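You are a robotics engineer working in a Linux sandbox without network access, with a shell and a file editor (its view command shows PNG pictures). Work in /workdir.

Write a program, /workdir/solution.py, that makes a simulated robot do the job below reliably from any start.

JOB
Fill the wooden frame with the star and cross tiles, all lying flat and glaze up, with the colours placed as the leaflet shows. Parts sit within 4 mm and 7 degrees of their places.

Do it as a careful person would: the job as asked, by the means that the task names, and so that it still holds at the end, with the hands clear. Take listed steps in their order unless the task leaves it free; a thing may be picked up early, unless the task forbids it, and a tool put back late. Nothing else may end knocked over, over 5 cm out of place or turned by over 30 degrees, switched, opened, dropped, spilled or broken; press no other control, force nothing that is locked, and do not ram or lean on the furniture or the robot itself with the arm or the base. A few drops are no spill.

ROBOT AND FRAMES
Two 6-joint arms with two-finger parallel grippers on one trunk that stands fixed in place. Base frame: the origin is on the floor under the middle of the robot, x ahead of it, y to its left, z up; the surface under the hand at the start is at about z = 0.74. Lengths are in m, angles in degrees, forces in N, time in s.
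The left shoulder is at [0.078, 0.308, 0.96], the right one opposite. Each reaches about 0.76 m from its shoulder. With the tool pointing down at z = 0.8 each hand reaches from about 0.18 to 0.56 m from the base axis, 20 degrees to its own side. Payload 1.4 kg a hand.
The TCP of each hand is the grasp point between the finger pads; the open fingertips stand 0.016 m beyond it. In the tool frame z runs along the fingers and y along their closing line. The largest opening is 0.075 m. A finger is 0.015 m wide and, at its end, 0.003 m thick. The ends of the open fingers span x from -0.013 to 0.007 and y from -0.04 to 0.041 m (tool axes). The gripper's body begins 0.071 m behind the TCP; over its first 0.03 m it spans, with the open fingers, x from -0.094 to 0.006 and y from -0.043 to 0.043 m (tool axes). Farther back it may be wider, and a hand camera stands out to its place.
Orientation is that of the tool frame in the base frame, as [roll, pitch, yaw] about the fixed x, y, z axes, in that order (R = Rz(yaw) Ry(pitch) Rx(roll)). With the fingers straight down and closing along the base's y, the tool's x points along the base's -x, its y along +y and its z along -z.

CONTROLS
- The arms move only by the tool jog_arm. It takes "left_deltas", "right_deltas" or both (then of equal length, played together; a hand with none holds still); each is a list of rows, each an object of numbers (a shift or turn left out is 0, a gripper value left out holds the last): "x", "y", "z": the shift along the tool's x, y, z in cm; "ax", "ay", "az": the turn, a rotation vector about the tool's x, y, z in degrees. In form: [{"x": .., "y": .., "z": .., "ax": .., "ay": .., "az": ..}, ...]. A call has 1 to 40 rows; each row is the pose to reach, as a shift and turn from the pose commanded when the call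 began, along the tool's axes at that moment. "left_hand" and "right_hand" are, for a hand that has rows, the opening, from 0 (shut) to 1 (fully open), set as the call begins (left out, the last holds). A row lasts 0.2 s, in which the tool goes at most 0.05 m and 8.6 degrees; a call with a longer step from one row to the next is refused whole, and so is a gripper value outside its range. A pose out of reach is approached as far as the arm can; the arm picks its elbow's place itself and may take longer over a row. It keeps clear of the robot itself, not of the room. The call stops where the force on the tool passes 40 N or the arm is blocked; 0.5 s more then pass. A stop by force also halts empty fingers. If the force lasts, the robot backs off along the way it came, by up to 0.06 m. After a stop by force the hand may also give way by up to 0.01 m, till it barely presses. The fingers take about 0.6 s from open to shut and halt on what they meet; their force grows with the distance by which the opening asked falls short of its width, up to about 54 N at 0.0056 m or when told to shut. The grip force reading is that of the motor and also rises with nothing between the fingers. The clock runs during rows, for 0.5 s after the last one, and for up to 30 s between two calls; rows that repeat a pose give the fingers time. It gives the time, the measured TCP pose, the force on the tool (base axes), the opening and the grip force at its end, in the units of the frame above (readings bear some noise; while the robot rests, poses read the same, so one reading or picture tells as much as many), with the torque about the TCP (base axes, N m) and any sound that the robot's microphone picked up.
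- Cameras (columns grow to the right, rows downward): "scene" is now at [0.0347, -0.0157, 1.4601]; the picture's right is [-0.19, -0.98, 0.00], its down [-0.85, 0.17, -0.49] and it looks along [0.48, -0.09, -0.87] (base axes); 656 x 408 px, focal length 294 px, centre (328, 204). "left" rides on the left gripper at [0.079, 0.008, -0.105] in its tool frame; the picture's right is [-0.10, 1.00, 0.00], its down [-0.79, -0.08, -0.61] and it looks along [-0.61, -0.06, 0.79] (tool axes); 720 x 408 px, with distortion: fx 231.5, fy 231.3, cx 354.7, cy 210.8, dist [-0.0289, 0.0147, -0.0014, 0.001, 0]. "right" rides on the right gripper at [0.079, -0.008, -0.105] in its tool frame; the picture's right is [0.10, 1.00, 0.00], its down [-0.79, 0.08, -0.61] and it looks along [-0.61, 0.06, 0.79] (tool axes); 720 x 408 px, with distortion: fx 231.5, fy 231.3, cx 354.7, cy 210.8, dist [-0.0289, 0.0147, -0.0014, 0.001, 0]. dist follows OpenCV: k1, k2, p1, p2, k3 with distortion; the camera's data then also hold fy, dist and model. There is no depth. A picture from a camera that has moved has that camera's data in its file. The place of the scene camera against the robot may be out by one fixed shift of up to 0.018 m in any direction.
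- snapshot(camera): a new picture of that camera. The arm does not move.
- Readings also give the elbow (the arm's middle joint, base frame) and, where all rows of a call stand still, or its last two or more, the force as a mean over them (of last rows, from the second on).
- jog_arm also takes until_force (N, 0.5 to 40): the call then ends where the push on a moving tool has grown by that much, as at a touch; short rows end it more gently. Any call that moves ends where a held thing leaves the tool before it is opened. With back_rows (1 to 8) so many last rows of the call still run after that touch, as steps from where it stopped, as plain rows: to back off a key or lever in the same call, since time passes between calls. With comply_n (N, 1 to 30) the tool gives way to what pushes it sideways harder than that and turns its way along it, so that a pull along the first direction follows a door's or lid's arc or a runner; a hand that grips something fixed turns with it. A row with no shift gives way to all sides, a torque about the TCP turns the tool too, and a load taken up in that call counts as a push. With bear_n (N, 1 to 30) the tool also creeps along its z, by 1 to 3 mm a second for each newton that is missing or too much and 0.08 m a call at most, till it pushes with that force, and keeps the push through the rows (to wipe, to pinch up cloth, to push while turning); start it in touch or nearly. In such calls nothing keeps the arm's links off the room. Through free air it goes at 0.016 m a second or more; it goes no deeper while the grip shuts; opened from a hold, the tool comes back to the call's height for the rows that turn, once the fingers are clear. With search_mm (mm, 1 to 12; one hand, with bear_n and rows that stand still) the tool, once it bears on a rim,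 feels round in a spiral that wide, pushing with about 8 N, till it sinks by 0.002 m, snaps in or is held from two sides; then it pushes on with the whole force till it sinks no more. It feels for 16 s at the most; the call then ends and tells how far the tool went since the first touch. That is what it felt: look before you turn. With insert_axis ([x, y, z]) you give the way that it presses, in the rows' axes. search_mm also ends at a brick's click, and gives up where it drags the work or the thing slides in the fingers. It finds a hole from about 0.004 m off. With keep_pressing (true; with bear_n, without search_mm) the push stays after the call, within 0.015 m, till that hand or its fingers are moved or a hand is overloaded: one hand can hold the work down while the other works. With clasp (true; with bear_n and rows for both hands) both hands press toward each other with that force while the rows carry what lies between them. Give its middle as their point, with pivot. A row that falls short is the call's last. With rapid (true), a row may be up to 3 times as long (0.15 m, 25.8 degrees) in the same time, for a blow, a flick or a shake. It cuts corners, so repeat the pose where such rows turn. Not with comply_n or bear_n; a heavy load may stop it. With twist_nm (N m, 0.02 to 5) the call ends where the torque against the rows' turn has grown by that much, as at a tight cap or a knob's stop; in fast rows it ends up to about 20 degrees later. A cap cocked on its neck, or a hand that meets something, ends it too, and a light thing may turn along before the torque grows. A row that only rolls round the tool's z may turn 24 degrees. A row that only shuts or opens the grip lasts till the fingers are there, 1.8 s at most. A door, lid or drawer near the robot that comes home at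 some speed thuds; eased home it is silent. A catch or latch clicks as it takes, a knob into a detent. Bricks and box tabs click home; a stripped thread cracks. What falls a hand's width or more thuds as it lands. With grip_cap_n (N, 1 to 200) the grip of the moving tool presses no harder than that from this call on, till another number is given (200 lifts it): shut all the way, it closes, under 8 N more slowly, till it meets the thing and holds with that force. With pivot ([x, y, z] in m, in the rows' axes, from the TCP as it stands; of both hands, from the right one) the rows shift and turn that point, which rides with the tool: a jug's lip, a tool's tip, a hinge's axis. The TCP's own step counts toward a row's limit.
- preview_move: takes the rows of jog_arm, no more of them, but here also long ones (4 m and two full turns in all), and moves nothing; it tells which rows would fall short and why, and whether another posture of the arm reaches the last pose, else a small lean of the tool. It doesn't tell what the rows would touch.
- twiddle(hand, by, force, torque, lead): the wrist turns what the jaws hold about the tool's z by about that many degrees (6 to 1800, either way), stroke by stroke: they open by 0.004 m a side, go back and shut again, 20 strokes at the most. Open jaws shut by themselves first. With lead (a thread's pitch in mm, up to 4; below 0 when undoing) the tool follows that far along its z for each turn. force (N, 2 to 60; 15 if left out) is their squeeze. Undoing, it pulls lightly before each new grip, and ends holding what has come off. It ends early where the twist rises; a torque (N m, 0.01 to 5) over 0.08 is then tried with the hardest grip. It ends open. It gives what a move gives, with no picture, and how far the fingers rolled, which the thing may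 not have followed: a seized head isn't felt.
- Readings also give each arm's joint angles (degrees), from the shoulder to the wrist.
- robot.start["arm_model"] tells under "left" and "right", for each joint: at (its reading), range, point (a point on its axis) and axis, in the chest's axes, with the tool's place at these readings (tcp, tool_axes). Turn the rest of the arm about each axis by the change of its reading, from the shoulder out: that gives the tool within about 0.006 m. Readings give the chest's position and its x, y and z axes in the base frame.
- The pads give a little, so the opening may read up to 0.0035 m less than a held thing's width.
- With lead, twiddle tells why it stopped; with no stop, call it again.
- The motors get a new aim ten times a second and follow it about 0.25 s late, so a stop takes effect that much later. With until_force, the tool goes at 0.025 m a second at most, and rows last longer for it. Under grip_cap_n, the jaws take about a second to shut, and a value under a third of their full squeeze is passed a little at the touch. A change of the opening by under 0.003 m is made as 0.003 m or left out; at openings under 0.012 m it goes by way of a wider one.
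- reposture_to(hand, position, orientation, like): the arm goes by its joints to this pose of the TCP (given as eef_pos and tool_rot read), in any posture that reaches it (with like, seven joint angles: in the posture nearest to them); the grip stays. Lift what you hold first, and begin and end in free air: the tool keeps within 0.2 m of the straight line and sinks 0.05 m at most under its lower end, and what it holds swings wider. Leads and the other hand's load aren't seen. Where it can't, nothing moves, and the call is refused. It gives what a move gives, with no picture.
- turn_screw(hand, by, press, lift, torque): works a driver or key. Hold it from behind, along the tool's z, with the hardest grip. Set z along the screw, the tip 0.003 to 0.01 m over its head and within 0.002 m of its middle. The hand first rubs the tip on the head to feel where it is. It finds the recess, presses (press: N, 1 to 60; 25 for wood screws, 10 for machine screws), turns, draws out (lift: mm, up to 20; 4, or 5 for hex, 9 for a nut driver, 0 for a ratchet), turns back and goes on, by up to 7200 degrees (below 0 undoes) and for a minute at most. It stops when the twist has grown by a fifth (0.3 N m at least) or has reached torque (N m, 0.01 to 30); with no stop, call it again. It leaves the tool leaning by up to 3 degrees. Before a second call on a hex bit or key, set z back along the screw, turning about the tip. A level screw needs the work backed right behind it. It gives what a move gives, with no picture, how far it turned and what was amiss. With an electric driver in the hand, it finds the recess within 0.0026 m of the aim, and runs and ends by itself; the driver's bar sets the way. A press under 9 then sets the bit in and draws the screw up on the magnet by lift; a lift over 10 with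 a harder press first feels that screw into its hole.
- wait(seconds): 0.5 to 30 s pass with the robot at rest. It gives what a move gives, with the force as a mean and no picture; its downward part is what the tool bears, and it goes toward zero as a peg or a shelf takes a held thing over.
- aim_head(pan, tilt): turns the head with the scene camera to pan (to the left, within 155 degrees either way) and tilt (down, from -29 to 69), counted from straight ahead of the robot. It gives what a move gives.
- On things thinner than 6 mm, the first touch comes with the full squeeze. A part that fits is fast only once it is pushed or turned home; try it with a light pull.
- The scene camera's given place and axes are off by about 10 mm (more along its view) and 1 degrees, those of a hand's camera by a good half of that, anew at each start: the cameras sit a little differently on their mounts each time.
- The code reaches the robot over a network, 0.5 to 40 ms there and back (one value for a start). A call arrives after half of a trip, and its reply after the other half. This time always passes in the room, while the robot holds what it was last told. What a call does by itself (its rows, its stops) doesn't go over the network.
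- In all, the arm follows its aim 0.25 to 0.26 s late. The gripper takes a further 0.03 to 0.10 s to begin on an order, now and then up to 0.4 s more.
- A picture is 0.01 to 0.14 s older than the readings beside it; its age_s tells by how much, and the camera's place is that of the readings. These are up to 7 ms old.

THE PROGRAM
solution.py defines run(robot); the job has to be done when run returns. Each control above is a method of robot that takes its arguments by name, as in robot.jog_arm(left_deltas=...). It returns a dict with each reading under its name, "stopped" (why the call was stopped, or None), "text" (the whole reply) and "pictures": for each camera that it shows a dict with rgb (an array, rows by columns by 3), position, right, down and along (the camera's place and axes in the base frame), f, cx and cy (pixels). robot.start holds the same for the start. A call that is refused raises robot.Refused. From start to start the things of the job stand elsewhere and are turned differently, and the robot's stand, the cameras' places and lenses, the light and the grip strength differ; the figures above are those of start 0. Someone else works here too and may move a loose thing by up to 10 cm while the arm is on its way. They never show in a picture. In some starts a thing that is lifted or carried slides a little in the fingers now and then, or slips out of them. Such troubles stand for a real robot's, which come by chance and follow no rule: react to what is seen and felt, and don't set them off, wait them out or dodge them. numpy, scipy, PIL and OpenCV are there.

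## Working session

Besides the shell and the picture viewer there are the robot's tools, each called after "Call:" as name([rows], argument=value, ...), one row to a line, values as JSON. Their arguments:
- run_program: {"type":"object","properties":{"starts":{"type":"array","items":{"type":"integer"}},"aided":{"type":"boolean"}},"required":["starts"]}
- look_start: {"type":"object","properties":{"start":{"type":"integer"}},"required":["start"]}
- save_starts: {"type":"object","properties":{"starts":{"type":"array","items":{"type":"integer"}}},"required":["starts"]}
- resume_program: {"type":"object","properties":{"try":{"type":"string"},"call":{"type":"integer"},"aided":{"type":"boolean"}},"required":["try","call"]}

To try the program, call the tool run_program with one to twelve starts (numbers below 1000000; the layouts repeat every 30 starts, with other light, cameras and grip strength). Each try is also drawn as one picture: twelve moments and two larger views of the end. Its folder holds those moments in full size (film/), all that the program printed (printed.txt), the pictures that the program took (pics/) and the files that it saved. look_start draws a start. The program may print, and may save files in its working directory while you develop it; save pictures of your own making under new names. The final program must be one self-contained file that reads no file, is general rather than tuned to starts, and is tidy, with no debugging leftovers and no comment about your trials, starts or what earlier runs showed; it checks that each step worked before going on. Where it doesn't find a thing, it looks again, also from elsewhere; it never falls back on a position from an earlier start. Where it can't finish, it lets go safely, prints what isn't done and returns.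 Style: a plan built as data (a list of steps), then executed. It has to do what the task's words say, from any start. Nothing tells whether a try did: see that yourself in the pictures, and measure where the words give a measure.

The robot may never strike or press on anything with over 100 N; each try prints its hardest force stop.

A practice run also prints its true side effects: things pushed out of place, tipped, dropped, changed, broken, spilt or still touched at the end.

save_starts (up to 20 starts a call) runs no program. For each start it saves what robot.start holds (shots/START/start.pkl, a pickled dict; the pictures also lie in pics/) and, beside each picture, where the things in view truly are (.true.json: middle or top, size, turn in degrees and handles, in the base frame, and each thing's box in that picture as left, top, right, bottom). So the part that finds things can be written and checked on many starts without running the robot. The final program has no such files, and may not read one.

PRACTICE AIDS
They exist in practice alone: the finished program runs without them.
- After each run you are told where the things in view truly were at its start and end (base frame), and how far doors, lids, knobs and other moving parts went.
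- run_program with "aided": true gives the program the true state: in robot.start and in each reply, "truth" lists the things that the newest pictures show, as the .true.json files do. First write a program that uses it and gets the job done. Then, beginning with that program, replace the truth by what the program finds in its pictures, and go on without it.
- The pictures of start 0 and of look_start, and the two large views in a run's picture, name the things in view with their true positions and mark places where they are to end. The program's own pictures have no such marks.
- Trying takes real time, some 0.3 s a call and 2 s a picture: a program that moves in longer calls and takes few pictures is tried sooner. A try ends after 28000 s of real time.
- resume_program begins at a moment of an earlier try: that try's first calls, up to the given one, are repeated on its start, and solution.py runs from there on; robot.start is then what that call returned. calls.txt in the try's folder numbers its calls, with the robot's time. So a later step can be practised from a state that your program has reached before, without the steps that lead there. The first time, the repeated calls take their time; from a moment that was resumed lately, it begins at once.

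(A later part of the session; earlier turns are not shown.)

```bash
cd /workdir; cat src/b_vision.py src/c_arm.py
```

```text
# ---------------------------------------------------------------- pictures

class View:
    """A picture, its camera, and a mask of the pixels that the hand covers."""

    def __init__(self, picture):
        self.image = np.asarray(picture["rgb"], np.float32)
        self.focus = np.array([picture["f"], picture.get("fy", picture["f"])])
        self.centre = np.array([picture["cx"], picture["cy"]])
        self.distortion = picture.get("dist", np.zeros(5))
        axes = np.transpose([picture["right"], picture["down"], picture["along"]])
        self.pose = rigid(Rotation.from_matrix(axes).as_matrix(), picture["position"])
        self.free = np.ones(self.image.shape[:2], np.float32)

    def project(self, points):
        """Pixels of points that are given in the camera's axes."""
        depth = np.maximum(points[..., 2], 0.01)
        x, y = np.clip(points[..., 0] / depth, -3, 3), np.clip(points[..., 1] / depth, -3, 3)
        k1, k2, p1, p2, k3 = self.distortion
        r2 = x * x + y * y
        k = 1 + r2 * (k1 + r2 * (k2 + r2 * k3))
        bent = [x * k + 2 * p1 * x * y + p2 * (r2 + 2 * x * x), y * k + p1 * (r2 + 2 * y * y) + 2 * p2 * x * y]
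        return np.stack(bent, -1) * self.focus + self.centre

    def pixels(self, points):
        return self.project(apply(inv(self.pose), points))

    def colours(self, pixels):
        return cv2.remap(self.image, pixels.astype(np.float32), None, cv2.INTER_CUBIC, borderMode=cv2.BORDER_REPLICATE)

    def shows(self, pixels):
        return cv2.remap(self.free, pixels.astype(np.float32), None, cv2.INTER_LINEAR) > 0.99

    def cover(self, points, margin):
        """Masks the convex hull of points that are given in the camera's axes."""
        hull = cv2.convexHull(self.project(points).round().astype(np.int32))
        cv2.fillConvexPoly(self.free, hull, 0)
        cv2.polylines(self.free, [hull], True, 0, 2 * margin)


def ground_grid(middle, reach, cell, z):
    """Points of a level plane, indexed by x and y."""
    steps = [np.arange(-r, r + cell / 2, cell) for r in np.broadcast_to(reach, 2)]
    x, y = np.meshgrid(middle[0] + steps[0], middle[1] + steps[1], indexing="ij")
    return np.stack([x, y, np.full_like(x, z)], -1)


def search(view, shape, grid, yaws, count):
    """The best poses of a part lying flat in the grid's plane, by the directions of the edges seen there."""
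    cell = grid[1, 0, 0] - grid[0, 0, 0]
    pixels = view.pixels(grid)
    top = cv2.GaussianBlur(view.colours(pixels), (0, 0), 0.8)
    dx, dy = np.gradient(top, axis=(0, 1)) / (cv2.blur(top.mean(2), (9, 9))[..., None] + 25)
    field = ((dx + 1j * dy) ** 2).sum(2) / ((dx * dx + dy * dy).sum(2) + 0.04 ** 2) * view.shows(pixels)
    field = np.dstack([field.real, field.imag]).astype(np.float32)
    edges = shape.top
    half = int(norm(edges[:, :2], axis=1).max() / cell) + 2
    field = np.pad(field, ((half, half), (half, half), (0, 0)))
    best, best_yaw = np.zeros(grid.shape[:2]), np.zeros(grid.shape[:2])
    for yaw in yaws:
        cells = (apply(turn("z", yaw), edges[:, :3])[:, :2] / cell).round().astype(int) + half
        doubled = 2 * (np.arctan2(edges[:, 4], edges[:, 3]) + yaw + np.pi / 2)
        template = np.zeros((2 * half + 1, 2 * half + 1, 2), np.float32)
        np.add.at(template, tuple(cells.T), np.c_[np.cos(doubled), np.sin(doubled)] / len(edges))
        score = cv2.matchTemplate(field, template, cv2.TM_CCORR)
        best_yaw[score > best], best = yaw, np.maximum(score, best)
    peaks = np.argwhere((best >= cv2.dilate(best, np.ones((7, 7)))) & (best > 0.2))
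    peaks = sorted(map(tuple, peaks), key=lambda at: -best[at])[:count]
    return [planar(*grid[at][:2], best_yaw[at], grid[at][2]) for at in peaks]


def all_yaws(kind, step=5 * DEG):
    return np.arange(0, SYMMETRY[kind], step)


def saturate(value, half):
    return value ** 2 / (value ** 2 + half ** 2)


def edge_offsets(view, edges, pixels, along, width):
    """The three likeliest edges across each sample within width pixels: their offsets and their qualities."""
    steps = np.arange(-width - 1.5, width + 1.6, 0.5)
    line = pixels[:, None] + steps[None, :, None] * (along[:, None, ::-1] * [-1, 1])
    profile = np.maximum(sum(view.colours(line + k * along[:, None]) for k in (-1, 0, 1)) / 3, 0) + 10
    slope = norm(profile[:, 4:] - profile[:, :-4] + profile[:, 3:-1] - profile[:, 1:-3], axis=2)
    before, at, after = slope[:, :-2], slope[:, 1:-1], slope[:, 2:]
    offsets = steps[3:-3] + 0.25 * (before - after) / np.minimum(before - 2 * at + after, -1e-9)
    change = np.log(profile[:, :-6] / profile[:, 6:])
    hue, tint, crease = change - change.mean(2, keepdims=True), edges[:, None, 6:9], edges[:, 9:]
    fitting = np.where(crease, 1 - 0.7 * saturate(norm(hue, axis=2), 0.1), saturate(np.maximum((hue * tint).sum(2), 0), 0.04))
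    quality = saturate(norm(change, axis=2), 0.12) * np.where(tint.any(2), fitting, 1) * ((at > before) & (at >= after))
    best = np.argsort(-quality, 1)[:, :3]
    quality, offsets = np.take_along_axis(quality, best, 1), np.take_along_axis(offsets, best, 1)
    return np.where(quality > 0, offsets, 0), quality


@dataclass
class Fit:
    pose: np.ndarray        # of the part, in the camera's axes
    amounts: np.ndarray     # of the free motions
    spread: np.ndarray      # their covariance
    score: float            # mean quality of the edges found, 0 to 1
    seen: float             # share of the samples that is in sight


FINE, WIDE = (4, 2.5, 2), (12, 8, 5, 3, 2, 2)


def fit(view, edges, pose, freedom, widths, start=None):
    """Fits edge samples to the picture, from the part's pose in the camera's axes.

    The columns of freedom are the motions (in the part's axes) that are expected as one standard deviation.
    """
    amounts = np.zeros(freedom.shape[1]) if start is None else start
    for width in widths:
        now = pose @ twist(freedom @ amounts)
        points = apply(now, edges[:, :3])
        pixels = view.project(points)
        shown = view.shows(pixels[None])[0]
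        used = shown & ((edges[:, 9] == 0) | (width < 5))
        if (shown & (edges[:, 9] == 0)).sum() < 12:
            return Fit(now, amounts, np.eye(len(amounts)), 0.0, 0.0)
        rows, points, pixels = edges[used], points[used], pixels[used]
        along = view.project(points + 0.1 * MM * rows[:, 3:6] @ now[:3, :3].T) - pixels
        along /= norm(along, axis=1)[:, None] + 1e-12
        across = along[:, ::-1] * [-1, 1] * view.focus / points[:, 2:]
        pull = np.c_[across, -(across * points[:, :2]).sum(1) / points[:, 2]] @ now[:3, :3]
        jacobian = np.c_[pull, np.cross(rows[:, :3], pull)] @ freedom
        offsets, quality = edge_offsets(view, rows, pixels, along, width)
        step = np.zeros(len(amounts))
        for blur in np.geomspace(width / 2, max(width / 5, 0.7), 5):
            match = quality * np.exp(-0.5 * ((offsets - (jacobian @ step)[:, None]) / blur) ** 2)
            weights = match / (match.sum(1, keepdims=True) + 0.15) / max(blur, 0.8) ** 2
            information = jacobian.T @ (jacobian * weights.sum(1)[:, None]) + np.eye(len(amounts))
            step = np.linalg.solve(information, jacobian.T @ (weights * offsets).sum(1) - amounts)
        amounts = amounts + step
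    score = np.average(match.max(1), weights=1 - 0.7 * rows[:, 9])
    return Fit(pose @ twist(freedom @ amounts), amounts, inv(information), score, shown.mean())


def merit(found):
    return found.score * min(1.0, found.seen + 0.4) - 0.002 * found.amounts @ found.amounts


def best_fit(view, edges, pose, freedom, tries, enough=0.75):
    """The best of several fits that begin at scattered poses."""
    scatter = np.random.default_rng(0).normal(size=(tries, freedom.shape[1]))
    best = fit(view, edges, pose, freedom, FINE)
    for start in [None, *scatter]:
        best = max(best, fit(view, edges, pose, freedom, WIDE, start), key=merit)
        if merit(best) > enough:
            break
    return best


def loose(x=0.0, y=0.0, z=0.0, tilt=0.0, yaw=0.0):
    """Freedom of a part, in millimetres and degrees."""
    return np.diag([x * MM, y * MM, z * MM, tilt * DEG, tilt * DEG, yaw * DEG])


# ---------------------------------------------------------------- the arms

SHOULDER = {"left": np.array([0.06, 0.3, 0.96]), "right": np.array([0.06, -0.3, 0.96])}
UPPER_ARM, FOREARM, WRIST = 0.264, (0.245, 0.06), 0.074
HAND = np.array([0.044, 0, 0.1663])
DOWN = turn("y", np.pi)
JOINT_LOW = np.array([-120, -80, 34, -83, 20, -112]) * DEG
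JOINT_HIGH = np.array([120, 110, 165, 83, 160, 112]) * DEG
FRICTION = np.array([[0.35, 1.35, 0.5, 0.62, 0.6, 0.55], [-0.35, -1.45, -0.85, -0.62, -0.6, -0.55]]) * DEG
FULL_OPENING = 75 * MM
FINGERTIP = np.array([0, 0, 14.8 * MM])

# One finger in the tool's axes, y counted from its pad: its sections at the tip, at the knee and at the root.
FINGER = np.array([[(6.14, 2.33, 13.54), (6.14, 0, 13.54), (-6.59, 0, 15.11), (-6.59, 2.3, 15.11)],
                   [(7.16, 6.51, -14.44), (7.16, 0, -14.44), (-27.1, 0, -14.44), (-27.1, 5, -14.44)],
                   [(7.86, 24.5, -59.0), (7.86, 0, -59.0), (-57.9, 0, -59.0), (-57.9, 10, -59.0)]]) * MM
HAND_BODY = np.vstack([raised(rectangle(8 * MM, 62 * MM), z) for z in (-61 * MM, -90 * MM)])


def fingers(opening):
    return [(FINGER + [0, opening / 2, 0]) * [1, side, 1] for side in (1, -1)]


def finger_edges(opening):
    lines = []
    for tip, knee, root in fingers(opening):
        lines += [(tip[0], knee[0]), (knee[0], (knee[0] + 2 * root[0]) / 3), (tip[2], (knee[2] + root[2]) / 2),
                  (tip[1], tip[2])]
    return along_lines(*zip(*lines), 2 * MM)


def hand_pose(x, y, z, yaw, tilt):
    """The tool pose with the fingertips at x, y, z; with a tilt above 0 they point ahead."""
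    return planar(x, y, yaw, z) @ turn("y", -tilt) @ DOWN @ shift(*-FINGERTIP)


def forward(side, q):
    upper = shift(*SHOULDER[side]) @ turn("z", q[0]) @ shift(x=0.02) @ turn("y", q[1]) @ shift(z=UPPER_ARM)
    fore = turn("y", q[2] - np.pi / 2) @ shift(x=FOREARM[0], z=FOREARM[1]) @ turn("y", q[3] - np.pi / 2)
    return upper @ fore @ shift(z=-WRIST) @ turn("x", np.pi / 2 - q[4]) @ turn("z", -q[5]) @ DOWN @ shift(*HAND)


def backward(side, pose):
    """The joint angles for a tool pose; beyond reach they are those of the straight arm."""
    x, y, z = apply(pose, -HAND) - SHOULDER[side]
    swing = np.arctan2(y, x)
    hand = turn("z", -swing) @ pose @ DOWN
    roll, pitch = np.arcsin(hand[1, 2]), np.arctan2(hand[0, 2], hand[2, 2])
    spin = heading(turn("x", roll) @ turn("y", -pitch) @ hand)
    out, up = np.hypot(x, y) - 0.02 + WRIST * np.sin(pitch), z + WRIST * np.cos(pitch)
    fore = norm(FOREARM)
    span = np.clip(np.hypot(out, up), 0.05, UPPER_ARM + fore - 1e-6)
    shoulder = np.pi / 2 - np.arctan2(up, out) - np.arccos((UPPER_ARM ** 2 + span ** 2 - fore ** 2) / (2 * UPPER_ARM * span))
    elbow = np.pi + np.arctan2(*FOREARM[::-1]) - np.arccos((UPPER_ARM ** 2 + fore ** 2 - span ** 2) / (2 * UPPER_ARM * fore))
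    return np.array([swing, shoulder, elbow, np.pi + pitch - shoulder - elbow, np.pi / 2 + roll, -spin])


def joint_room(side, pose):
    """How far the joint that is nearest to its limit keeps from it."""
    q = backward(side, pose)
    return min((q - JOINT_LOW).min(), (JOINT_HIGH - q).min())


def carried(pose, motions):
    """Motions (columns of shift and turn) in the axes that pose maps to."""
    turns = pose[:3, :3] @ motions[3:]
    return np.vstack([pose[:3, :3] @ motions[:3] + np.cross(pose[:3, 3], turns.T).T, turns])


def between(a, b, step, swing):
    """Poses on the straight way from a to b, with b."""
    motion = untwist(inv(a) @ b)
    count = int(max(norm(motion[:3]) / step, norm(motion[3:]) / swing)) + 1
    return [a @ twist(motion * k / count) for k in range(1, count + 1)]


class Arm:
    """One arm with its camera. It learns its joints' friction and the error of their readings as it works."""

    def __init__(self, robot, side):
        self.robot, self.side = robot, side
        self.lead = FRICTION.copy()                         # how far the command must run ahead, going up and down
        self.error = np.zeros(6)                            # true joint angles less those read
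        self.doubt = np.diag(np.array([0.3, 2, 2, 2.5, 2.5, 0.3]) * DEG) ** 2
        self.mounts = []                                    # the camera's place on the tool, as the robot gives it
        self.camera = None                                  # and as found from the fingers
        self.frame = None                                   # where this arm sees the frame
        self.note(robot.start)
        self.synchronise()

    @property
    def tool(self):
        return forward(self.side, self.joints + self.error)

    def note(self, reply):
        turned = Rotation.from_euler("xyz", reply[self.side + "_tool_rot"], degrees=True)
        self.read = rigid(turned.as_matrix(), reply[self.side + "_eef_pos"])
        self.joints = backward(self.side, self.read)
        self.opening = reply[self.side + "_opening"]

    def synchronise(self):
        """Makes the commanded pose, which rows count from, a known one."""
        self.aim = self.read
        angles = Rotation.from_matrix(self.aim[:3, :3]).as_euler("xyz", degrees=True)
        self.note(self.robot.reposture_to(hand=self.side, position=self.aim[:3, 3].tolist(), orientation=angles.tolist()))

    def motions(self):
        """The tool's motion, in its own axes, for each joint."""
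        q, back = self.joints + self.error, inv(self.tool)
        return np.transpose([untwist(back @ forward(self.side, q + 1e-5 * one)) / 1e-5 for one in np.eye(6)])

    def command(self, poses, opening=None):
        rows = []
        for last, pose in zip([self.aim, *poses], poses):
            rows += between(last, pose, 0.048, 8.4 * DEG)
        for first in range(0, len(rows), 40):
            motions = [untwist(inv(self.aim) @ row) * np.repeat([100, 1 / DEG], 3) for row in rows[first:first + 40]]
            order = {self.side + "_deltas": [dict(zip(("x", "y", "z", "ax", "ay", "az"), m.tolist())) for m in motions]}
            if opening is not None:
                order[self.side + "_hand"] = float(np.clip(opening / FULL_OPENING, 0, 1))
            reply = self.robot.jog_arm(**order)
            self.note(reply)
            self.aim = rows[first:first + 40][-1]
            if reply["stopped"] or "out of reach" in reply["text"]:
                self.synchronise()
                return False
        return True

    def follow(self, path, opening=None, rest=2, learn=True):
        """Runs through joint angles (as read), each joint's command leading by its friction."""
        start, reached = self.joints, self.joints
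        order, orders = start + self.lead.mean(0), []
        stuck = backward(self.side, self.aim) - start
        up, down = (self.lead + [np.clip(stuck, self.lead[0], 2 * self.lead[0]), np.clip(stuck, 2 * self.lead[1], self.lead[1])]) / 2
        for q in path:
            moving = abs(q - reached) > 0.03 * DEG
            order = np.where(moving, q + np.where(q > reached, up, down), order)
            reached = np.where(moving, q, reached)
            orders.append(forward(self.side, order))
        done = self.command(orders + orders[-1:] * rest, opening)
        travel = abs(self.joints - start)
        self.doubt = self.doubt + np.diag(np.minimum(travel, 0.2 * DEG) + 0.015 * travel + 0.03 * DEG) ** 2
        if done and learn and rest > 1:
            for joint in np.flatnonzero(travel > 0.2 * DEG):
                way = int(order[joint] < reached[joint])
                lag = 0.85 * self.lead[way, joint] + 0.15 * (order[joint] - self.joints[joint])
                self.lead[way, joint] = FRICTION[way, joint] * np.clip(lag / FRICTION[way, joint], 0.5, 1.6)
        return done

    def go(self, *goals, step=0.035, **options):
        """Takes the tool along straight lines through the goals."""
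        poses = []
        for last, goal in zip([self.tool, *goals], goals):
            poses += between(last, goal, step, 7 * DEG)
        angles = [np.clip(backward(self.side, pose), JOINT_LOW - 3 * DEG, JOINT_HIGH + 2 * DEG) for pose in poses]
        return self.follow([q - self.error for q in angles], **options)

    def nudge(self, goal, point, slack, **options):
        """A small move of a point of the tool, made by as few of the heavy joints as the slack in height allows."""
        here = shift(*apply(self.tool, point))
        wanted = untwist(inv(here) @ goal @ inv(self.tool) @ here)
        motions = carried(inv(here) @ self.tool, self.motions())
        weights = 1 / np.array([0.2 * MM, 0.2 * MM, slack, 1.2 * DEG, 1.2 * DEG, 0.3 * DEG])
        for joints in ([3, 4, 5], [0, 3, 4, 5], [1, 3, 4, 5], [0, 1, 3, 4, 5], [0, 1, 2, 3, 4, 5]):
            step = np.zeros(6)
            step[joints] = np.linalg.lstsq(motions[:, joints] * weights[:, None], wanted * weights, rcond=None)[0]
            if abs((motions @ step - wanted) * weights).max() < 1:
                break
        count = int(norm(wanted[:3]) / (8 * MM)) + 1
        return self.follow([self.joints + step * k / count for k in range(1, count + 1)], **options)

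    def haul(self, goal):
        """Moves the tool against a load, keeping the lead that its command has now."""
        lead = backward(self.side, self.aim) - self.joints
        path = [backward(self.side, pose) - self.error + lead for pose in between(self.tool, goal, 0.02, 5 * DEG)]
        self.command([forward(self.side, q) for q in path + path[-1:] * 2])
        self.doubt = self.doubt + np.eye(6) * (0.5 * DEG) ** 2

    def grip(self, opening):
        """Sets the fingers, with the joints at rest."""
        self.follow([self.joints], opening, rest=4)

    def picture(self):
        view = View(self.robot.snapshot(camera=self.side)["pictures"][self.side])
        self.mounts.append(untwist(inv(self.read) @ view.pose))
        self.given = twist(np.median(self.mounts, 0))
        self.joints = backward(self.side, view.pose @ inv(self.given))
        return view

    def calibrate(self):
        """Finds the camera's true place on the hand from the fingers' outline; tells whether that worked."""
        freedom, scores = np.diag([4 * MM, 4 * MM, 6 * MM, 0.4 * DEG, 0.4 * DEG, 0.4 * DEG]), []
        for opening in (FULL_OPENING, 45 * MM):
            self.grip(opening)
            view = self.picture()
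            camera = self.camera if scores else self.given
            found = best_fit(view, finger_edges(self.opening), inv(camera), carried(camera, freedom), 40, 0.85)
            self.camera, freedom = inv(found.pose), freedom @ np.linalg.cholesky(found.spread)
            scores.append(found.score)
        return min(scores) > 0.65

    def look(self):
        view = self.picture()
        view.pose = self.tool @ self.camera
        for finger in fingers(self.opening):
            for part in (finger[:2], finger[1:]):
                view.cover(apply(inv(self.camera), part.reshape(-1, 3)), 2)
        view.cover(apply(inv(self.camera), HAND_BODY), 4)
        return view

    def freedom(self, pose, own):
        """What a part at this pose may seem to do: its own freedom, and the doubt about the arm."""
        return np.hstack([own, -carried(inv(pose) @ self.tool, self.motions() @ np.linalg.cholesky(self.doubt))])

    def accept(self, view, found):
        """Takes over what a fit tells about the arm, and gives the part's pose."""
        root = np.linalg.cholesky(self.doubt)
        self.error = self.error + root @ found.amounts[-6:]
        self.doubt = root @ found.spread[-6:, -6:] @ root.T
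        view.pose = self.tool @ self.camera
        return view.pose @ found.pose
```

```bash
cd /workdir; cat src/d_plan.py src/e_job.py
```

```text
# ---------------------------------------------------------------- choosing grips and places

GRIP_DEPTH = 7 * MM
TILTS = np.arange(0, 41, 5) * DEG
PLATFORM = 0.165        # the hand has to stay ahead of this x
HAND_OUTLINE = np.array([(0.1, 0.03, -0.11), (0.1, -0.03, -0.11), (-0.095, 0.045, -0.09), (-0.095, -0.045, -0.09)])

# Where the fingertips take each kind of tile (x and heading in its axes), its width there, and the grip's drawback.
GRIPS = {"star": [(0, (22.5 + 45 * k) * DEG, 55 * MM, 0) for k in range(8)],
         "cross": [(0, (45 + 90 * k) * DEG, 45 * MM, 0) for k in range(4)],
         "half": [(15.9 * MM, np.pi / 2, 31 * MM, 0), (15.9 * MM, -np.pi / 2, 31 * MM, 0),
                  (19.5 * MM, 0, 18 * MM, 0.5), (19.5 * MM, np.pi, 18 * MM, 4)]}


def grip_pose(x, yaw, tilt, z=0.0):
    """The tool pose whose pads reach GRIP_DEPTH below z and are centred on x at that height."""
    pose = hand_pose(0, 0, 0, 0, tilt)
    tip, knee = apply(pose, FINGER[0, 1:3]), apply(pose, FINGER[1, 1:3])
    sunk = tip[:, 2].min() + GRIP_DEPTH
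    section = tip + (knee - tip) * ((sunk - tip[:, 2]) / (knee - tip)[:, 2])[:, None]
    return planar(x, 0, yaw, z) @ shift(-section[:, 0].mean(), 0, -sunk) @ pose


@cache
def fingertips(opening, margin):
    """Points on the ends of both fingers, grown by a margin."""
    points = []
    for side in (1, -1):
        for share in (0, 0.15, 0.3, 0.5):
            section = (1 - share) * FINGER[0] + share * FINGER[1] + margin * np.array([(1, 1, 0), (1, 0, 0), (-1, 0, 0), (-1, 1, 0)])
            section = (section + [0, opening / 2, 0]) * [1, side, 1]
            points += [section, around(section, 3 * MM)[:, :3]]
    return np.vstack(points)


def headroom(obstacles, pose, opening, margin):
    """How far the fingers can sink from a tool pose before they meet an obstacle."""
    points = apply(pose, fingertips(round(opening, 3), margin))
    return (points[:, 2] - obstacles.heights(points)[:, 0]).min()


def strain(side, pose):
    """How awkward a tool pose is to work in; infinite where it is out of reach."""
    room = joint_room(side, pose)
    if room < 0 or apply(pose, HAND_OUTLINE)[:, 0].min() < PLATFORM:
        return np.inf
    room = min(room, joint_room(side, lifted(pose, 50 * MM)))
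    return np.inf if room < 0 else (12 * DEG / (room + 4 * DEG)) ** 2 + 0.3 * backward(side, pose)[5] ** 2


@dataclass
class Grasp:
    side: str
    pose: np.ndarray        # of the tool, in the tile's axes
    tilt: float
    width: float            # of the tile between the pads
    opening: float          # with which the fingers come down
    cost: float


@cache
def all_grasps(kind):
    return [Grasp(side, grip_pose(x, yaw, tilt), tilt, width, width + 20 * MM, drawback + ((tilt - 8 * DEG) / (25 * DEG)) ** 2)
            for side in SHOULDER for x, yaw, width, drawback in GRIPS[kind] for tilt in TILTS]


def pickups(tile, obstacles):
    """The grasps that reach a tile with the fingers clear of its neighbours."""
    for grasp in all_grasps(tile.kind):
        pose = tile.pose @ grasp.pose
        cost = grasp.cost + strain(grasp.side, pose)
        for spare, margin, drawback in ((20, 4, 0), (14, 3, 0.5), (9, 2, 2), (6, 1, 6), (4, 0, 12)) if cost < np.inf else ():
            opening = grasp.width + spare * MM
            if min(headroom(obstacles, pose, gap, margin * MM) for gap in (opening, grasp.width + 3 * MM)) > 0:
                yield replace(grasp, opening=opening, cost=cost + drawback)
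                break


def insertion(grasp, kind, frame, slot):
    """The cost of setting a tile into a slot with a grasp, and the best of the tile's like turns for that."""
    turned = [slot @ turn("z", spin) for spin in np.arange(0, 6.2, SYMMETRY[kind])]
    costs = [2 * strain(grasp.side, frame @ pose @ grasp.pose) for pose in turned]
    return min(costs) + (grasp.tilt / (18 * DEG)) ** 2, turned[np.argmin(costs)]


class Cloth:
    """The free part of the table, as the scene camera shows it, in the frame's axes."""
    CELL = 4 * MM

    def __init__(self, view, frame):
        self.frame = frame
        self.grid = ground_grid((0.48, 0), (0.36, 0.68), self.CELL, TABLE)
        pixels = view.pixels(self.grid)
        colours = np.log(np.maximum(cv2.blur(view.colours(pixels), (3, 3)), 0) + 10)
        beside = (abs(apply(inv(frame), self.grid)[..., :2]) - OUTER).max(2)
        colours -= np.median(colours[(beside > 0.01) & (beside < 0.03)], 0)
        shown = view.shows(pixels)
        bare = shown & (colours.std(2) < 0.04) & (colours.mean(2) > -0.7)
        view.cover(apply(inv(view.pose) @ frame, np.vstack([raised(rectangle(*OUTER), z) for z in (0, TABLE - FRAME_TOP)])), 3)
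        self.bare = self.distances(bare)
        self.bare_without_frame = self.distances(bare | shown & ~view.shows(pixels))

    def distances(self, free):
        """How far each cell is from the nearest thing; below 0 within one."""
        free = cv2.medianBlur(free.astype(np.uint8), 3)
        outside, inside = (cv2.distanceTransform(np.pad(cells, 1), cv2.DIST_L2, 5)[1:-1, 1:-1] for cells in (free, 1 - free))
        return (outside - inside) * self.CELL

    def room(self, distances, points):
        cells = ((apply(self.frame, points) - self.grid[0, 0])[:, :2] / self.CELL).round().astype(int)
        return distances[tuple(np.clip(cells, 0, np.array(distances.shape) - 1).T)]


def awkwardness(frame):
    """How far a pose of the frame is from that in which both arms work best."""
    return ((frame[0, 3] - 0.335) / 0.025) ** 2 + (frame[1, 3] / 0.06) ** 2 + ((heading(frame) + 8 * DEG) / (18 * DEG)) ** 2


def drag_path(start, goal):
    """Poses of the frame on its way to a goal; it leaves the gap between the trays before it moves sideways."""
    (dx, dy), swing = goal[:2, 3] - start[:2, 3], heading(goal) - heading(start)
    return [planar(start[0, 3] + dx * t, start[1, 3] + dy * t ** 3, heading(start) + swing * min(1, 1.5 * t), FRAME_TOP)
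            for t in (0.35, 0.7, 0.85, 1)]


def work_place(cloth, frame):
    """The handiest pose to which the frame can be slid over bare cloth."""
    rim = around(raised(rectangle(*OUTER)), 15 * MM)[:, :3]

    def cost(goal):
        rooms = [cloth.room(cloth.bare_without_frame, apply(inv(frame) @ pose, rim)).min() for pose in drag_path(frame, goal)]
        return awkwardness(goal) + (np.maximum(14 * MM - np.array(rooms), 0) ** 2).sum() / (7 * MM) ** 2

    return min((planar(x, frame[1, 3] + y, yaw * DEG, FRAME_TOP) for x in np.arange(0.32, 0.43, 0.015)
                for y in np.arange(-0.14, 0.141, 0.01) for yaw in (-16, -8, 0, 8)), key=cost)


# ---------------------------------------------------------------- the job

TRAVEL = FRAME_TOP + 35 * MM        # height of the fingertips on the way
DETOUR = 5.0                        # cost of setting a tile down and taking it anew
GOOD, POOR = 0.55, 0.38             # scores of fits


class Trouble(Exception):
    """A step did not go as it should."""


def outward(arm):
    return 1 if arm.side == "left" else -1


def glaze(view, kind, pose):
    """The colour of a tile, from its side walls and the rim of its face."""
    edges = tile_shape(kind, "white").top
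    outside = edges[:, [4, 3, 5]] * [1, -1, 0]
    pixels = view.project(apply(pose, edges[:, :3] - 2 * MM * outside))[None]
    red, green, blue = np.log(np.maximum(view.colours(pixels)[view.shows(pixels)], 0) + 5).T
    teal, yellow = (green + blue) / 2 - red, (red + green) / 2 - blue
    if kind != "star":
        return "teal" if np.percentile(teal, 65) > 0.35 else None
    return "yellow" if np.percentile(yellow, 65) > 0.45 else "blue" if np.percentile(-yellow, 65) > 0.3 else "white"


def sideways(off, kind):
    """The farthest that a corner of a tile's foot is from where it belongs, seen from above."""
    foot = OUTLINE[kind] - [0, 0, THICK - 3 * MM]
    return norm((apply(off, foot) - foot)[:, :2], axis=1).max()


class Job:
    def __init__(self, robot):
        self.robot = robot
        self.arms = {side: Arm(robot, side) for side in SHOULDER}
        self.busy = None            # the arm that is out over the table
        self.home = None            # where the frame lay at first
        self.tiles = []             # loose tiles
        self.laid = []              # tiles in the frame, in its axes
        self.shape = EMPTY_FRAME
        self.held = None            # the tile in the hand, with its pose in the tool's axes
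        self.setbacks = 0
        self.chance = np.random.default_rng(0)

    # ---- moving about

    def park(self, arm):
        rest = hand_pose(0.25, 0.46 * outward(arm), 0.93, 25 * DEG * outward(arm), 0)
        arm.go(lifted(arm.tool, max(0, 0.87 - arm.tool[2, 3])), rest, step=0.045, rest=0)
        if self.busy is arm:
            self.busy = None

    def travel(self, arm, goal, opening=None):
        if self.busy not in (None, arm):
            self.park(self.busy)
        self.busy = arm
        ways = [lifted(pose, max(0, TRAVEL - apply(pose, FINGERTIP)[2])) for pose in (arm.tool, goal)]
        if not arm.go(*(ways if apart(arm.tool, goal) > 0.03 else []), goal, opening=opening):
            raise Trouble("the arm was stopped on its way")

    def hover(self, arm, x, y):
        """Takes the open hand to where its camera looks down on a place."""
        swing = np.arctan2(y - SHOULDER[arm.side][1], x - SHOULDER[arm.side][0])
        poses = [planar(x, y, yaw, 0.885) @ hand_pose(-back, 0, 0, 0, tilt * DEG) for yaw in (swing / 3, swing)
                 for back, tilt in ((-0.02, -10), (0.02, 5), (0.06, 15), (0.11, 25), (0.16, 30))]
        costs = [strain(arm.side, pose) + 0.3 * (k % 5) + 0.4 * (k // 5) for k, pose in enumerate(poses)]
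        if min(costs) == np.inf:
            raise Trouble("the place cannot be looked at")
        self.travel(arm, poses[np.argmin(costs)], FULL_OPENING)

    def nearer_arm(self, y):
        return self.arms["left" if y > 0 else "right"]

    # ---- the frame

    def survey(self):
        """Looks over the table with the scene camera; corrects each arm's idea of the frame where that is far off."""
        if self.busy:
            self.park(self.busy)
        grid = ground_grid((0.48, 0), (0.34, 0.45), 2.5 * MM, FRAME_TOP + RIM)
        for pan, tilt in ((0, 62), (15, 55), (-15, 55), (0, 68)):
            self.robot.aim_head(pan=pan, tilt=tilt)
            view = View(self.robot.snapshot(camera="scene")["pictures"]["scene"])
            poses = [inv(view.pose) @ level(pose, FRAME_TOP) for pose in search(view, EMPTY_FRAME, grid, all_yaws("frame", 3 * DEG), 8)]
            fits = [fit(view, self.shape.edges(pose), pose, loose(10, 10, 12, 1, 4), (5, 3, 2, 2)) for pose in poses]
            if fits and merit(found := max(fits, key=merit)) > POOR:
                break
        else:
            raise Trouble("the frame is not in sight")
        seen = view.pose @ found.pose
        for arm in self.arms.values():
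            known = np.eye(4) if arm.frame is None else arm.frame
            swing = wrap(heading(seen) - heading(known), np.pi)
            if apart(seen, known) > 45 * MM or abs(swing) > 8 * DEG:
                arm.frame = planar(*seen[:2, 3], heading(known) + swing, FRAME_TOP)
        return Cloth(view, level(seen @ turn("z", np.pi * (seen[:3, 0] @ arm.frame[:3, 0] < 0)), FRAME_TOP))

    def see_frame(self, arm, view):
        def fitted(pose, own, tries):
            there = inv(view.pose) @ pose
            return best_fit(view, self.shape.edges(there), there, arm.freedom(pose, own), tries, GOOD)

        found = fitted(arm.frame, loose(4, 4, 0, 0, 2), 3)
        if merit(found) < GOOD:
            grid = ground_grid(arm.frame[:2, 3], 0.16, 3 * MM, FRAME_TOP + RIM)
            yaws = heading(arm.frame) + np.arange(-45, 46, 3) * DEG
            found = max([found] + [fitted(level(pose, FRAME_TOP), loose(8, 8, 0, 0, 3), 4)
                                   for pose in search(view, EMPTY_FRAME, grid, yaws, 5)], key=merit)
        if merit(found) < POOR:
            raise Trouble("the frame is not where it was")
        arm.frame = level(arm.accept(view, found), FRAME_TOP)
        for other in self.arms.values():
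            if apart(other.frame, arm.frame) > 25 * MM:
                other.frame = arm.frame
        return arm.frame

    def steer(self, arm, locate, sideways_slack, upright_slack):
        """Moves the fingertips to the pose that locate finds anew in each picture; tells whether they got there."""
        for _ in range(6):
            goal = locate(arm.look())
            miss = apply(goal, FINGERTIP) - apply(arm.tool, FINGERTIP)
            if norm(miss[:2]) < sideways_slack and abs(miss[2]) < upright_slack:
                return True
            arm.nudge(goal, FINGERTIP, 0.7 * upright_slack)
        return False

    def pull_frame(self):
        """Pinches the frame's near wall and slides it to where both arms reach every slot."""
        cloth = self.survey()
        frame = self.arms["right"].frame
        goal = work_place(cloth, frame)
        if awkwardness(frame) < awkwardness(goal) + 3:
            return
        grips = [(arm, grip_pose(-(OUTER[0] + INNER[0]) / 2, yaw, tilt, RIM), tilt)
                 for arm in self.arms.values() for yaw in (-np.pi / 2, np.pi / 2) for tilt in TILTS]
        costs = [strain(arm.side, frame @ pose) + strain(arm.side, goal @ pose) + (tilt / (20 * DEG)) ** 2 for arm, pose, tilt in grips]
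        if min(costs) == np.inf:
            raise Trouble("the frame is out of reach")
        arm, pose, _ = grips[np.argmin(costs)]
        self.travel(arm, lifted(arm.frame @ pose, 60 * MM), 45 * MM)
        if apart(frame, self.see_frame(arm, arm.look())) > 45 * MM:
            raise Trouble("the frame has been moved")
        path = drag_path(arm.frame, arm.frame @ inv(frame) @ goal)
        arm.go(lifted(arm.frame @ pose, 22 * MM))
        self.steer(arm, lambda view: lifted(self.see_frame(arm, view) @ pose, 18 * MM), 4 * MM, 8 * MM)
        if not self.steer(arm, lambda view: self.see_frame(arm, view) @ pose, 4 * MM, 2 * MM):
            raise Trouble("the fingers did not get onto the frame's wall")
        arm.grip(0)
        for stop in path + path[-1:] * 2:
            if abs(arm.opening - (OUTER[0] - INNER[0])) > 5 * MM:
                raise Trouble("the frame is not in the hand")
            if apart(self.see_frame(arm, arm.look()), stop) > 8 * MM:
                hold = inv(arm.tool) @ arm.frame
                arm.haul(stop @ inv(hold))
                arm.frame = level(arm.tool @ hold, FRAME_TOP)
        arm.follow([arm.joints])
        arm.grip(35 * MM)
        arm.go(lifted(arm.tool, 50 * MM))
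        self.see_frame(arm, arm.look())

    # ---- finding tiles

    def spot(self, arm, view, middle, reach, heights=(TRAY + THICK,), tilt=0):
        """Brings the list of loose tiles up to date with what a picture shows about a place."""
        own, finds = loose(5, 5, 4, tilt, 5), []
        for z in heights:
            grid = ground_grid(middle, reach, 1.5 * MM, z)
            for kind in GRIPS:
                shape = tile_shape(kind, "white" if kind == "star" else "teal")
                for pose in search(view, shape, grid, all_yaws(kind), 12):
                    there = inv(view.pose) @ pose
                    found = fit(view, shape.edges(there), there, arm.freedom(pose, own), (8, 5, 3, 2, 2))
                    if found.seen > 0.65 and merit(found) > 0.48 and (colour := glaze(view, kind, found.pose)):
                        finds.append((merit(found) + 0.1 * (kind != "half"), Tile(kind, colour, pose @ twist(own @ found.amounts[:6]))))
        fresh = []
        for _, tile in sorted(finds, key=lambda find: -find[0]):
            if all(apart(tile.pose, other.pose) > 27 * MM for other in fresh):
                fresh.append(tile)
        fresh = [tile for tile in fresh if self.is_loose(tile, inv(arm.frame) @ tile.pose)]

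        def outdated(old):
            in_sight = view.shows(view.pixels(apply(old.pose, OUTLINE[old.kind]))[None]).all()
            near = abs(old.pose[:2, 3] - middle).max() < reach - 10 * MM and norm(old.pose[:3, 3] - view.pose[:3, 3]) < 0.27
            return in_sight and near or any(apart(old.pose, tile.pose) < 30 * MM for tile in fresh)

        self.tiles = fresh + [old for old in self.tiles if not outdated(old)]

    def is_loose(self, tile, place):
        """Whether a tile seen at this place in the frame's axes is neither a laid one nor a corner piece."""
        if (abs(place[:2, 3]) > np.array(OUTER) + 10 * MM).any():
            return True
        seated = any(apart(place, laid.pose) < 25 * MM for laid in self.laid) and place[2, 3] < 8 * MM
        return not seated and place[2, 3] > -8 * MM

    def look_about(self, x, y):
        arm = self.nearer_arm(y)
        self.hover(arm, x, y)
        view, heights = arm.look(), (TRAY + THICK,)
        if apart(shift(x, y), arm.frame) < 0.15:
            self.see_frame(arm, view)
            heights += (FRAME_TOP + 3 * MM, FRAME_TOP + THICK)
        self.spot(arm, view, (x, y), 0.2, heights, 8 * (len(heights) > 1))

    def find_tiles(self, wanted):
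        """Looks from one place after another, the likeliest first, until all the wanted tiles are known."""
        def missing():
            return Counter(wanted) - Counter((tile.kind, tile.colour) for tile in self.tiles)

        (x0, y0), frame = self.home[:2, 3], self.arms["right"].frame
        trays = {side: [(np.clip(x0, 0.46, 0.56) + dx, y0 + side * dy) for dx, dy in ((-0.06, 0.3), (0.03, 0.3), (0.11, 0.28))] for side in (1, -1)}
        first = 1 if any(kind == "star" for kind, _ in missing()) else -1
        elsewhere = [(x, y) for y in (0.48, 0.3, 0.1, -0.1, -0.3, -0.48) for x in (0.3, 0.42, 0.54, 0.66)[::1 if y in (0.48, 0.1, -0.3) else -1]]
        for x, y in trays[first] + trays[-first] + [tuple(frame[:2, 3])] + elsewhere:
            if not missing():
                return
            try:
                self.look_about(x, y)
            except Trouble:
                continue
        if missing():
            raise Trouble("not found: " + ", ".join(" ".join(name[::-1]) for name in missing()))

    def see_tile(self, arm, view, tile):
        flat = lean(tile.pose) < 5 * DEG
        there = inv(view.pose) @ tile.pose
        freedom = arm.freedom(tile.pose, loose(3, 3, 1.5, 0 if flat else 4, 4))
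        found = best_fit(view, tile_shape(tile.kind, tile.colour).edges(there), there, freedom, 6, GOOD)
        if merit(found) < POOR:
            self.tiles.remove(tile)
            raise Trouble("the tile is not where it was")
        pose = arm.accept(view, found)
        tile.pose = level(pose, pose[2, 3]) if flat else pose
        return tile.pose

    def obstacles(self, tile):
        others = [other.prism(1) for other in self.tiles if other is not tile]
        return Shape(frame_prisms(self.laid, self.nearer_arm(tile.pose[1, 3]).frame) + others)

    # ---- planning

    def whim(self):
        """After setbacks, other grips get their chance."""
        return self.chance.uniform(0, 1.5 * self.setbacks)

    def direct_route(self, tiles, slot):
        routes = [(np.inf, None, None, None)]
        for tile in tiles:
            for grasp in pickups(tile, self.obstacles(tile)):
                cost, turned = insertion(grasp, tile.kind, self.arms[grasp.side].frame, slot)
                routes.append((grasp.cost + cost + self.whim(), tile, grasp, turned))
        return min(routes, key=lambda route: route[0])

    def detour(self, tiles, slot):
        """The best way to set a tile down on bare cloth, so that a good grip takes it from there into its slot."""
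        cloth, kind, frame = self.survey(), tiles[0].kind, self.arms["right"].frame
        firsts = [(tile, grasp) for tile in tiles for grasp in pickups(tile, self.obstacles(tile))]
        firsts = sorted(firsts, key=lambda first: first[1].cost + self.whim())[:16]
        lasts = [(grasp.cost + insertion(grasp, kind, frame, slot)[0], grasp) for grasp in all_grasps(kind) if grasp.tilt < 22 * DEG]
        lasts = sorted(lasts, key=lambda last: last[0])[:24]
        places = ground_grid((0.42, 0), (0.16, 0.48), 0.04, TABLE + THICK).reshape(-1, 3)
        routes = [(np.inf, None, None, None)]
        for x, y, z in places[cloth.room(cloth.bare, apply(inv(frame), places)) > 65 * MM] if firsts else ():
            for yaw in np.arange(0, 6.2, 30 * DEG):
                rest = planar(x, y, yaw, z)
                cost, k = min((grasp.cost + strain(grasp.side, rest @ grasp.pose), k) for k, (_, grasp) in enumerate(firsts))
                if cost < np.inf:
                    cost += min(later + strain(grasp.side, rest @ grasp.pose) for later, grasp in lasts)
                    routes.append((cost + DETOUR + 2 * apart(rest, firsts[k][0].pose), *firsts[k], rest))
        return min(routes, key=lambda route: route[0])

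    # ---- handling tiles

    def approach(self, tile, grasp):
        """Looks at a tile and its neighbours from above; gives it as seen now, and the grasp as it now fits."""
        arm = self.arms[grasp.side]
        self.travel(arm, lifted(tile.pose @ grasp.pose, 55 * MM), FULL_OPENING)
        on_frame = tile.pose[2, 3] > TRAY + THICK + 6 * MM
        self.spot(arm, arm.look(), tile.pose[:2, 3], 0.14, (tile.pose[2, 3],), 8 * (on_frame or lean(tile.pose) > 5 * DEG))
        for now in self.tiles:
            swing = wrap(heading(now.pose) - heading(tile.pose), SYMMETRY[tile.kind])
            if (now.kind, now.colour) == (tile.kind, tile.colour) and apart(now.pose, tile.pose) < 25 * MM and abs(swing) < 15 * DEG:
                now.pose = now.pose @ turn("z", heading(tile.pose) + swing - heading(now.pose))
                for option in pickups(now, self.obstacles(now)):
                    if option.pose is grasp.pose and option.cost < grasp.cost + 2:
                        return now, option
        raise Trouble("things have changed about the tile")

    def pick(self, tile, grasp):
        arm = self.arms[grasp.side]
        tile, grasp = self.approach(tile, grasp)
        spare = grasp.opening - grasp.width

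        def goal(view, height):
            return self.see_tile(arm, view, tile) @ lifted(grasp.pose, height)

        arm.go(tile.pose @ lifted(grasp.pose, GRIP_DEPTH + 9 * MM), opening=grasp.opening)
        self.steer(arm, lambda view: goal(view, GRIP_DEPTH + 5 * MM), max(spare / 6, 1.2 * MM), 5 * MM)
        if not self.steer(arm, lambda view: goal(view, 0), 1.6 * MM, 1.3 * MM):
            raise Trouble("the fingers did not get down beside the tile")
        arm.grip(0)
        self.tiles.remove(tile)
        self.held, self.origin = Tile(tile.kind, tile.colour, inv(arm.tool) @ tile.pose), tile.pose
        self.width = grasp.width
        self.see_held(arm, loose(1.5, 1.5, 0.3, 0.7, 4))
        arm.go(lifted(arm.tool, 30 * MM), rest=0)

    def see_held(self, arm, freedom=loose(0.3, 0.3, 0.2, 0.6, 0.6)):
        """Finds the tile in the fingers, also where it has slid; gives the picture with the tile masked."""
        view, tile = arm.look(), self.held
        if abs(arm.opening - self.width) > 9 * MM:
            raise Trouble("the tile is not in the hand")
        there = inv(arm.camera) @ tile.pose
        edges = tile_shape(tile.kind, tile.colour).edges(there)
        sliding = carried(inv(tile.pose), np.diag([3 * MM, 0.5 * MM, 3 * MM, 1 * DEG, 6 * DEG, 2 * DEG]))
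        found, slid = best_fit(view, edges, there, freedom, 2, GOOD), best_fit(view, edges, there, sliding, 8, GOOD)
        if slid.score > found.score + 0.1:
            found = slid
        if found.score < 0.25:
            raise Trouble("the tile does not sit well in the hand")
        tile.pose = arm.camera @ found.pose
        view.cover(apply(found.pose, np.vstack([OUTLINE[tile.kind], OUTLINE[tile.kind] - [0, 0, THICK]])), 2)
        return view

    def let_go(self, arm):
        arm.grip(min(arm.opening + 8 * MM, FULL_OPENING))
        self.held = None
        arm.go(lifted(arm.tool, 14 * MM), lifted(arm.tool, 45 * MM), rest=0)

    def set_down(self, arm, rest):
        self.travel(arm, lifted(rest, 25 * MM) @ inv(self.held.pose))
        self.see_held(arm)
        arm.go(lifted(rest, -1.5 * MM) @ inv(self.held.pose), step=0.008, learn=False)
        self.tiles.append(Tile(self.held.kind, self.held.colour, rest))
        self.let_go(arm)

    def insert(self, arm, slot):
        """Lines the held tile up over its slot and lowers it till the fingers are just above its neighbours."""
        tile = self.held

        def goal(height):
            return arm.frame @ lifted(slot, height) @ inv(tile.pose)

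        def offset():
            self.see_frame(arm, self.see_held(arm))
            return inv(arm.frame @ slot) @ arm.tool @ tile.pose

        self.travel(arm, goal(THICK + 25 * MM))
        while apart(offset(), np.eye(4)) > 30 * MM:
            if strain(arm.side, goal(0)) == np.inf:
                raise Trouble("the slot is out of reach")
            self.travel(arm, goal(THICK + 25 * MM))
        arm.go(goal(THICK + 8 * MM))
        foot, deeper = np.array([0, 0, 3 * MM - THICK]), 0
        for attempt in range(20):
            off = offset()
            height, miss = off[2, 3], sideways(off, tile.kind)
            lowest = max(0, -headroom(self.shape, slot @ inv(tile.pose), arm.opening + 4 * MM, 4 * MM)) + 1.5 * MM
            engaged = height < THICK - 3 * MM
            if engaged and (height < lowest + 1.5 * MM or deeper > 3):
                return self.let_go(arm)
            if engaged or miss < (1.2 + 0.1 * attempt) * MM and height < THICK + 9 * MM:
                arm.nudge(goal(max(lowest, height - 10 * MM) - max(deeper - 1, 0) * MM), apply(tile.pose, foot), 1 * MM, learn=False)
                deeper += engaged
            else:
                arm.nudge(goal(THICK + 4.5 * MM), apply(tile.pose, foot), 2 * MM)
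        raise Trouble("the tile does not go into its slot")

    def measure(self, arm, view, tile):
        """The pose of a tile relative to its slot, or None where it is not seen there."""
        there = inv(view.pose) @ arm.frame @ tile.pose
        edges = self.own_edges(tile, there)
        found = best_fit(view, edges, there, loose(1, 1, 0.3, 0.5, 2), 3, GOOD)
        askew = best_fit(view, edges, there @ shift(z=4 * MM), loose(3, 3, 5, 7, 5), 12, 0.9)
        if askew.score > found.score + 0.12:
            found = askew
        return inv(there) @ found.pose if found.score > 0.3 else None

    def own_edges(self, tile, there):
        edges = tile_shape(tile.kind, tile.colour).edges(there)
        edges = edges[edges[:, 2] > -MM]
        edges[:, 6:] = 0
        return edges

    def check(self, arm, tile):
        arm.grip(FULL_OPENING)
        view = arm.look()
        self.see_frame(arm, view)
        return self.measure(arm, view, tile)

    def lay(self, kind, colour, x, y, yaw):
        slot = planar(x * S, y * S, yaw * DEG)
        for detours in range(3):
            self.find_tiles([(kind, colour)])
            tiles = [tile for tile in self.tiles if (tile.kind, tile.colour) == (kind, colour)]
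            cost, tile, grasp, turned = self.direct_route(tiles, slot)
            if cost > DETOUR + 4 + 1.5 * self.setbacks + 3 * detours and (detour := self.detour(tiles, slot))[0] < cost:
                self.pick(*detour[1:3])
                self.set_down(self.busy, detour[3])
            elif cost < np.inf:
                break
        else:
            raise Trouble("the tile cannot be taken to its slot")
        self.pick(tile, grasp)
        self.insert(self.busy, turned)
        tile = Tile(kind, colour, slot)
        self.check(self.busy, tile)
        self.laid.append(tile)
        self.shape = Shape(frame_prisms(self.laid))

    def recover(self):
        """Gets the hand empty and clear after a setback."""
        arm = self.busy
        if arm is None:
            return
        if self.held and arm.opening > 10 * MM:
            self.set_down(arm, level(self.origin, self.origin[2, 3]))
        else:
            self.let_go(arm)

    # ---- the steps of the plan

    def get_ready(self):
        for arm in self.arms.values():
            self.park(arm)
        self.survey()
        self.home = self.arms["right"].frame
        for arm in self.arms.values():
            self.hover(arm, self.home[0, 3] - 0.03, self.home[1, 3] + 0.1 * outward(arm))
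            if not arm.calibrate():
                raise Trouble("the fingers are not seen well")
            arm.grip(FULL_OPENING)
            self.see_frame(arm, arm.look())

    def take_stock(self):
        self.find_tiles([step[:2] for step in LEAFLET])

    def finish(self):
        self.park(self.busy)


# Kind, colour, lattice point and heading of each tile, in the leaflet's order; x points away from the robot, y to the left.
LEAFLET = [("half", "teal", 2, 1, 180), ("half", "teal", 2, -1, 180), ("half", "teal", 0, 3, -90),
           ("star", "yellow", 1, 2, 0), ("star", "white", 1, 0, 0), ("star", "blue", 1, -2, 0),
           ("half", "teal", 0, -3, 90), ("cross", "teal", 0, 1, 0), ("cross", "teal", 0, -1, 0),
           ("star", "blue", -1, 2, 0), ("star", "white", -1, 0, 0), ("star", "yellow", -1, -2, 0),
           ("half", "teal", -2, 1, 0), ("half", "teal", -2, -1, 0)]

PLAN = [(Job.get_ready, ()), (Job.pull_frame, ()), (Job.take_stock, ()), *((Job.lay, tile) for tile in LEAFLET), (Job.finish, ())]


def run(robot):
    job = Job(robot)
    for step, arguments in PLAN:
        for job.setbacks in range(5):
            try:
                step(job, *arguments)
                break
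            except Trouble as trouble:
                print(f"{step.__name__}{arguments}: {trouble}")
                job.recover()
        else:
            return
```

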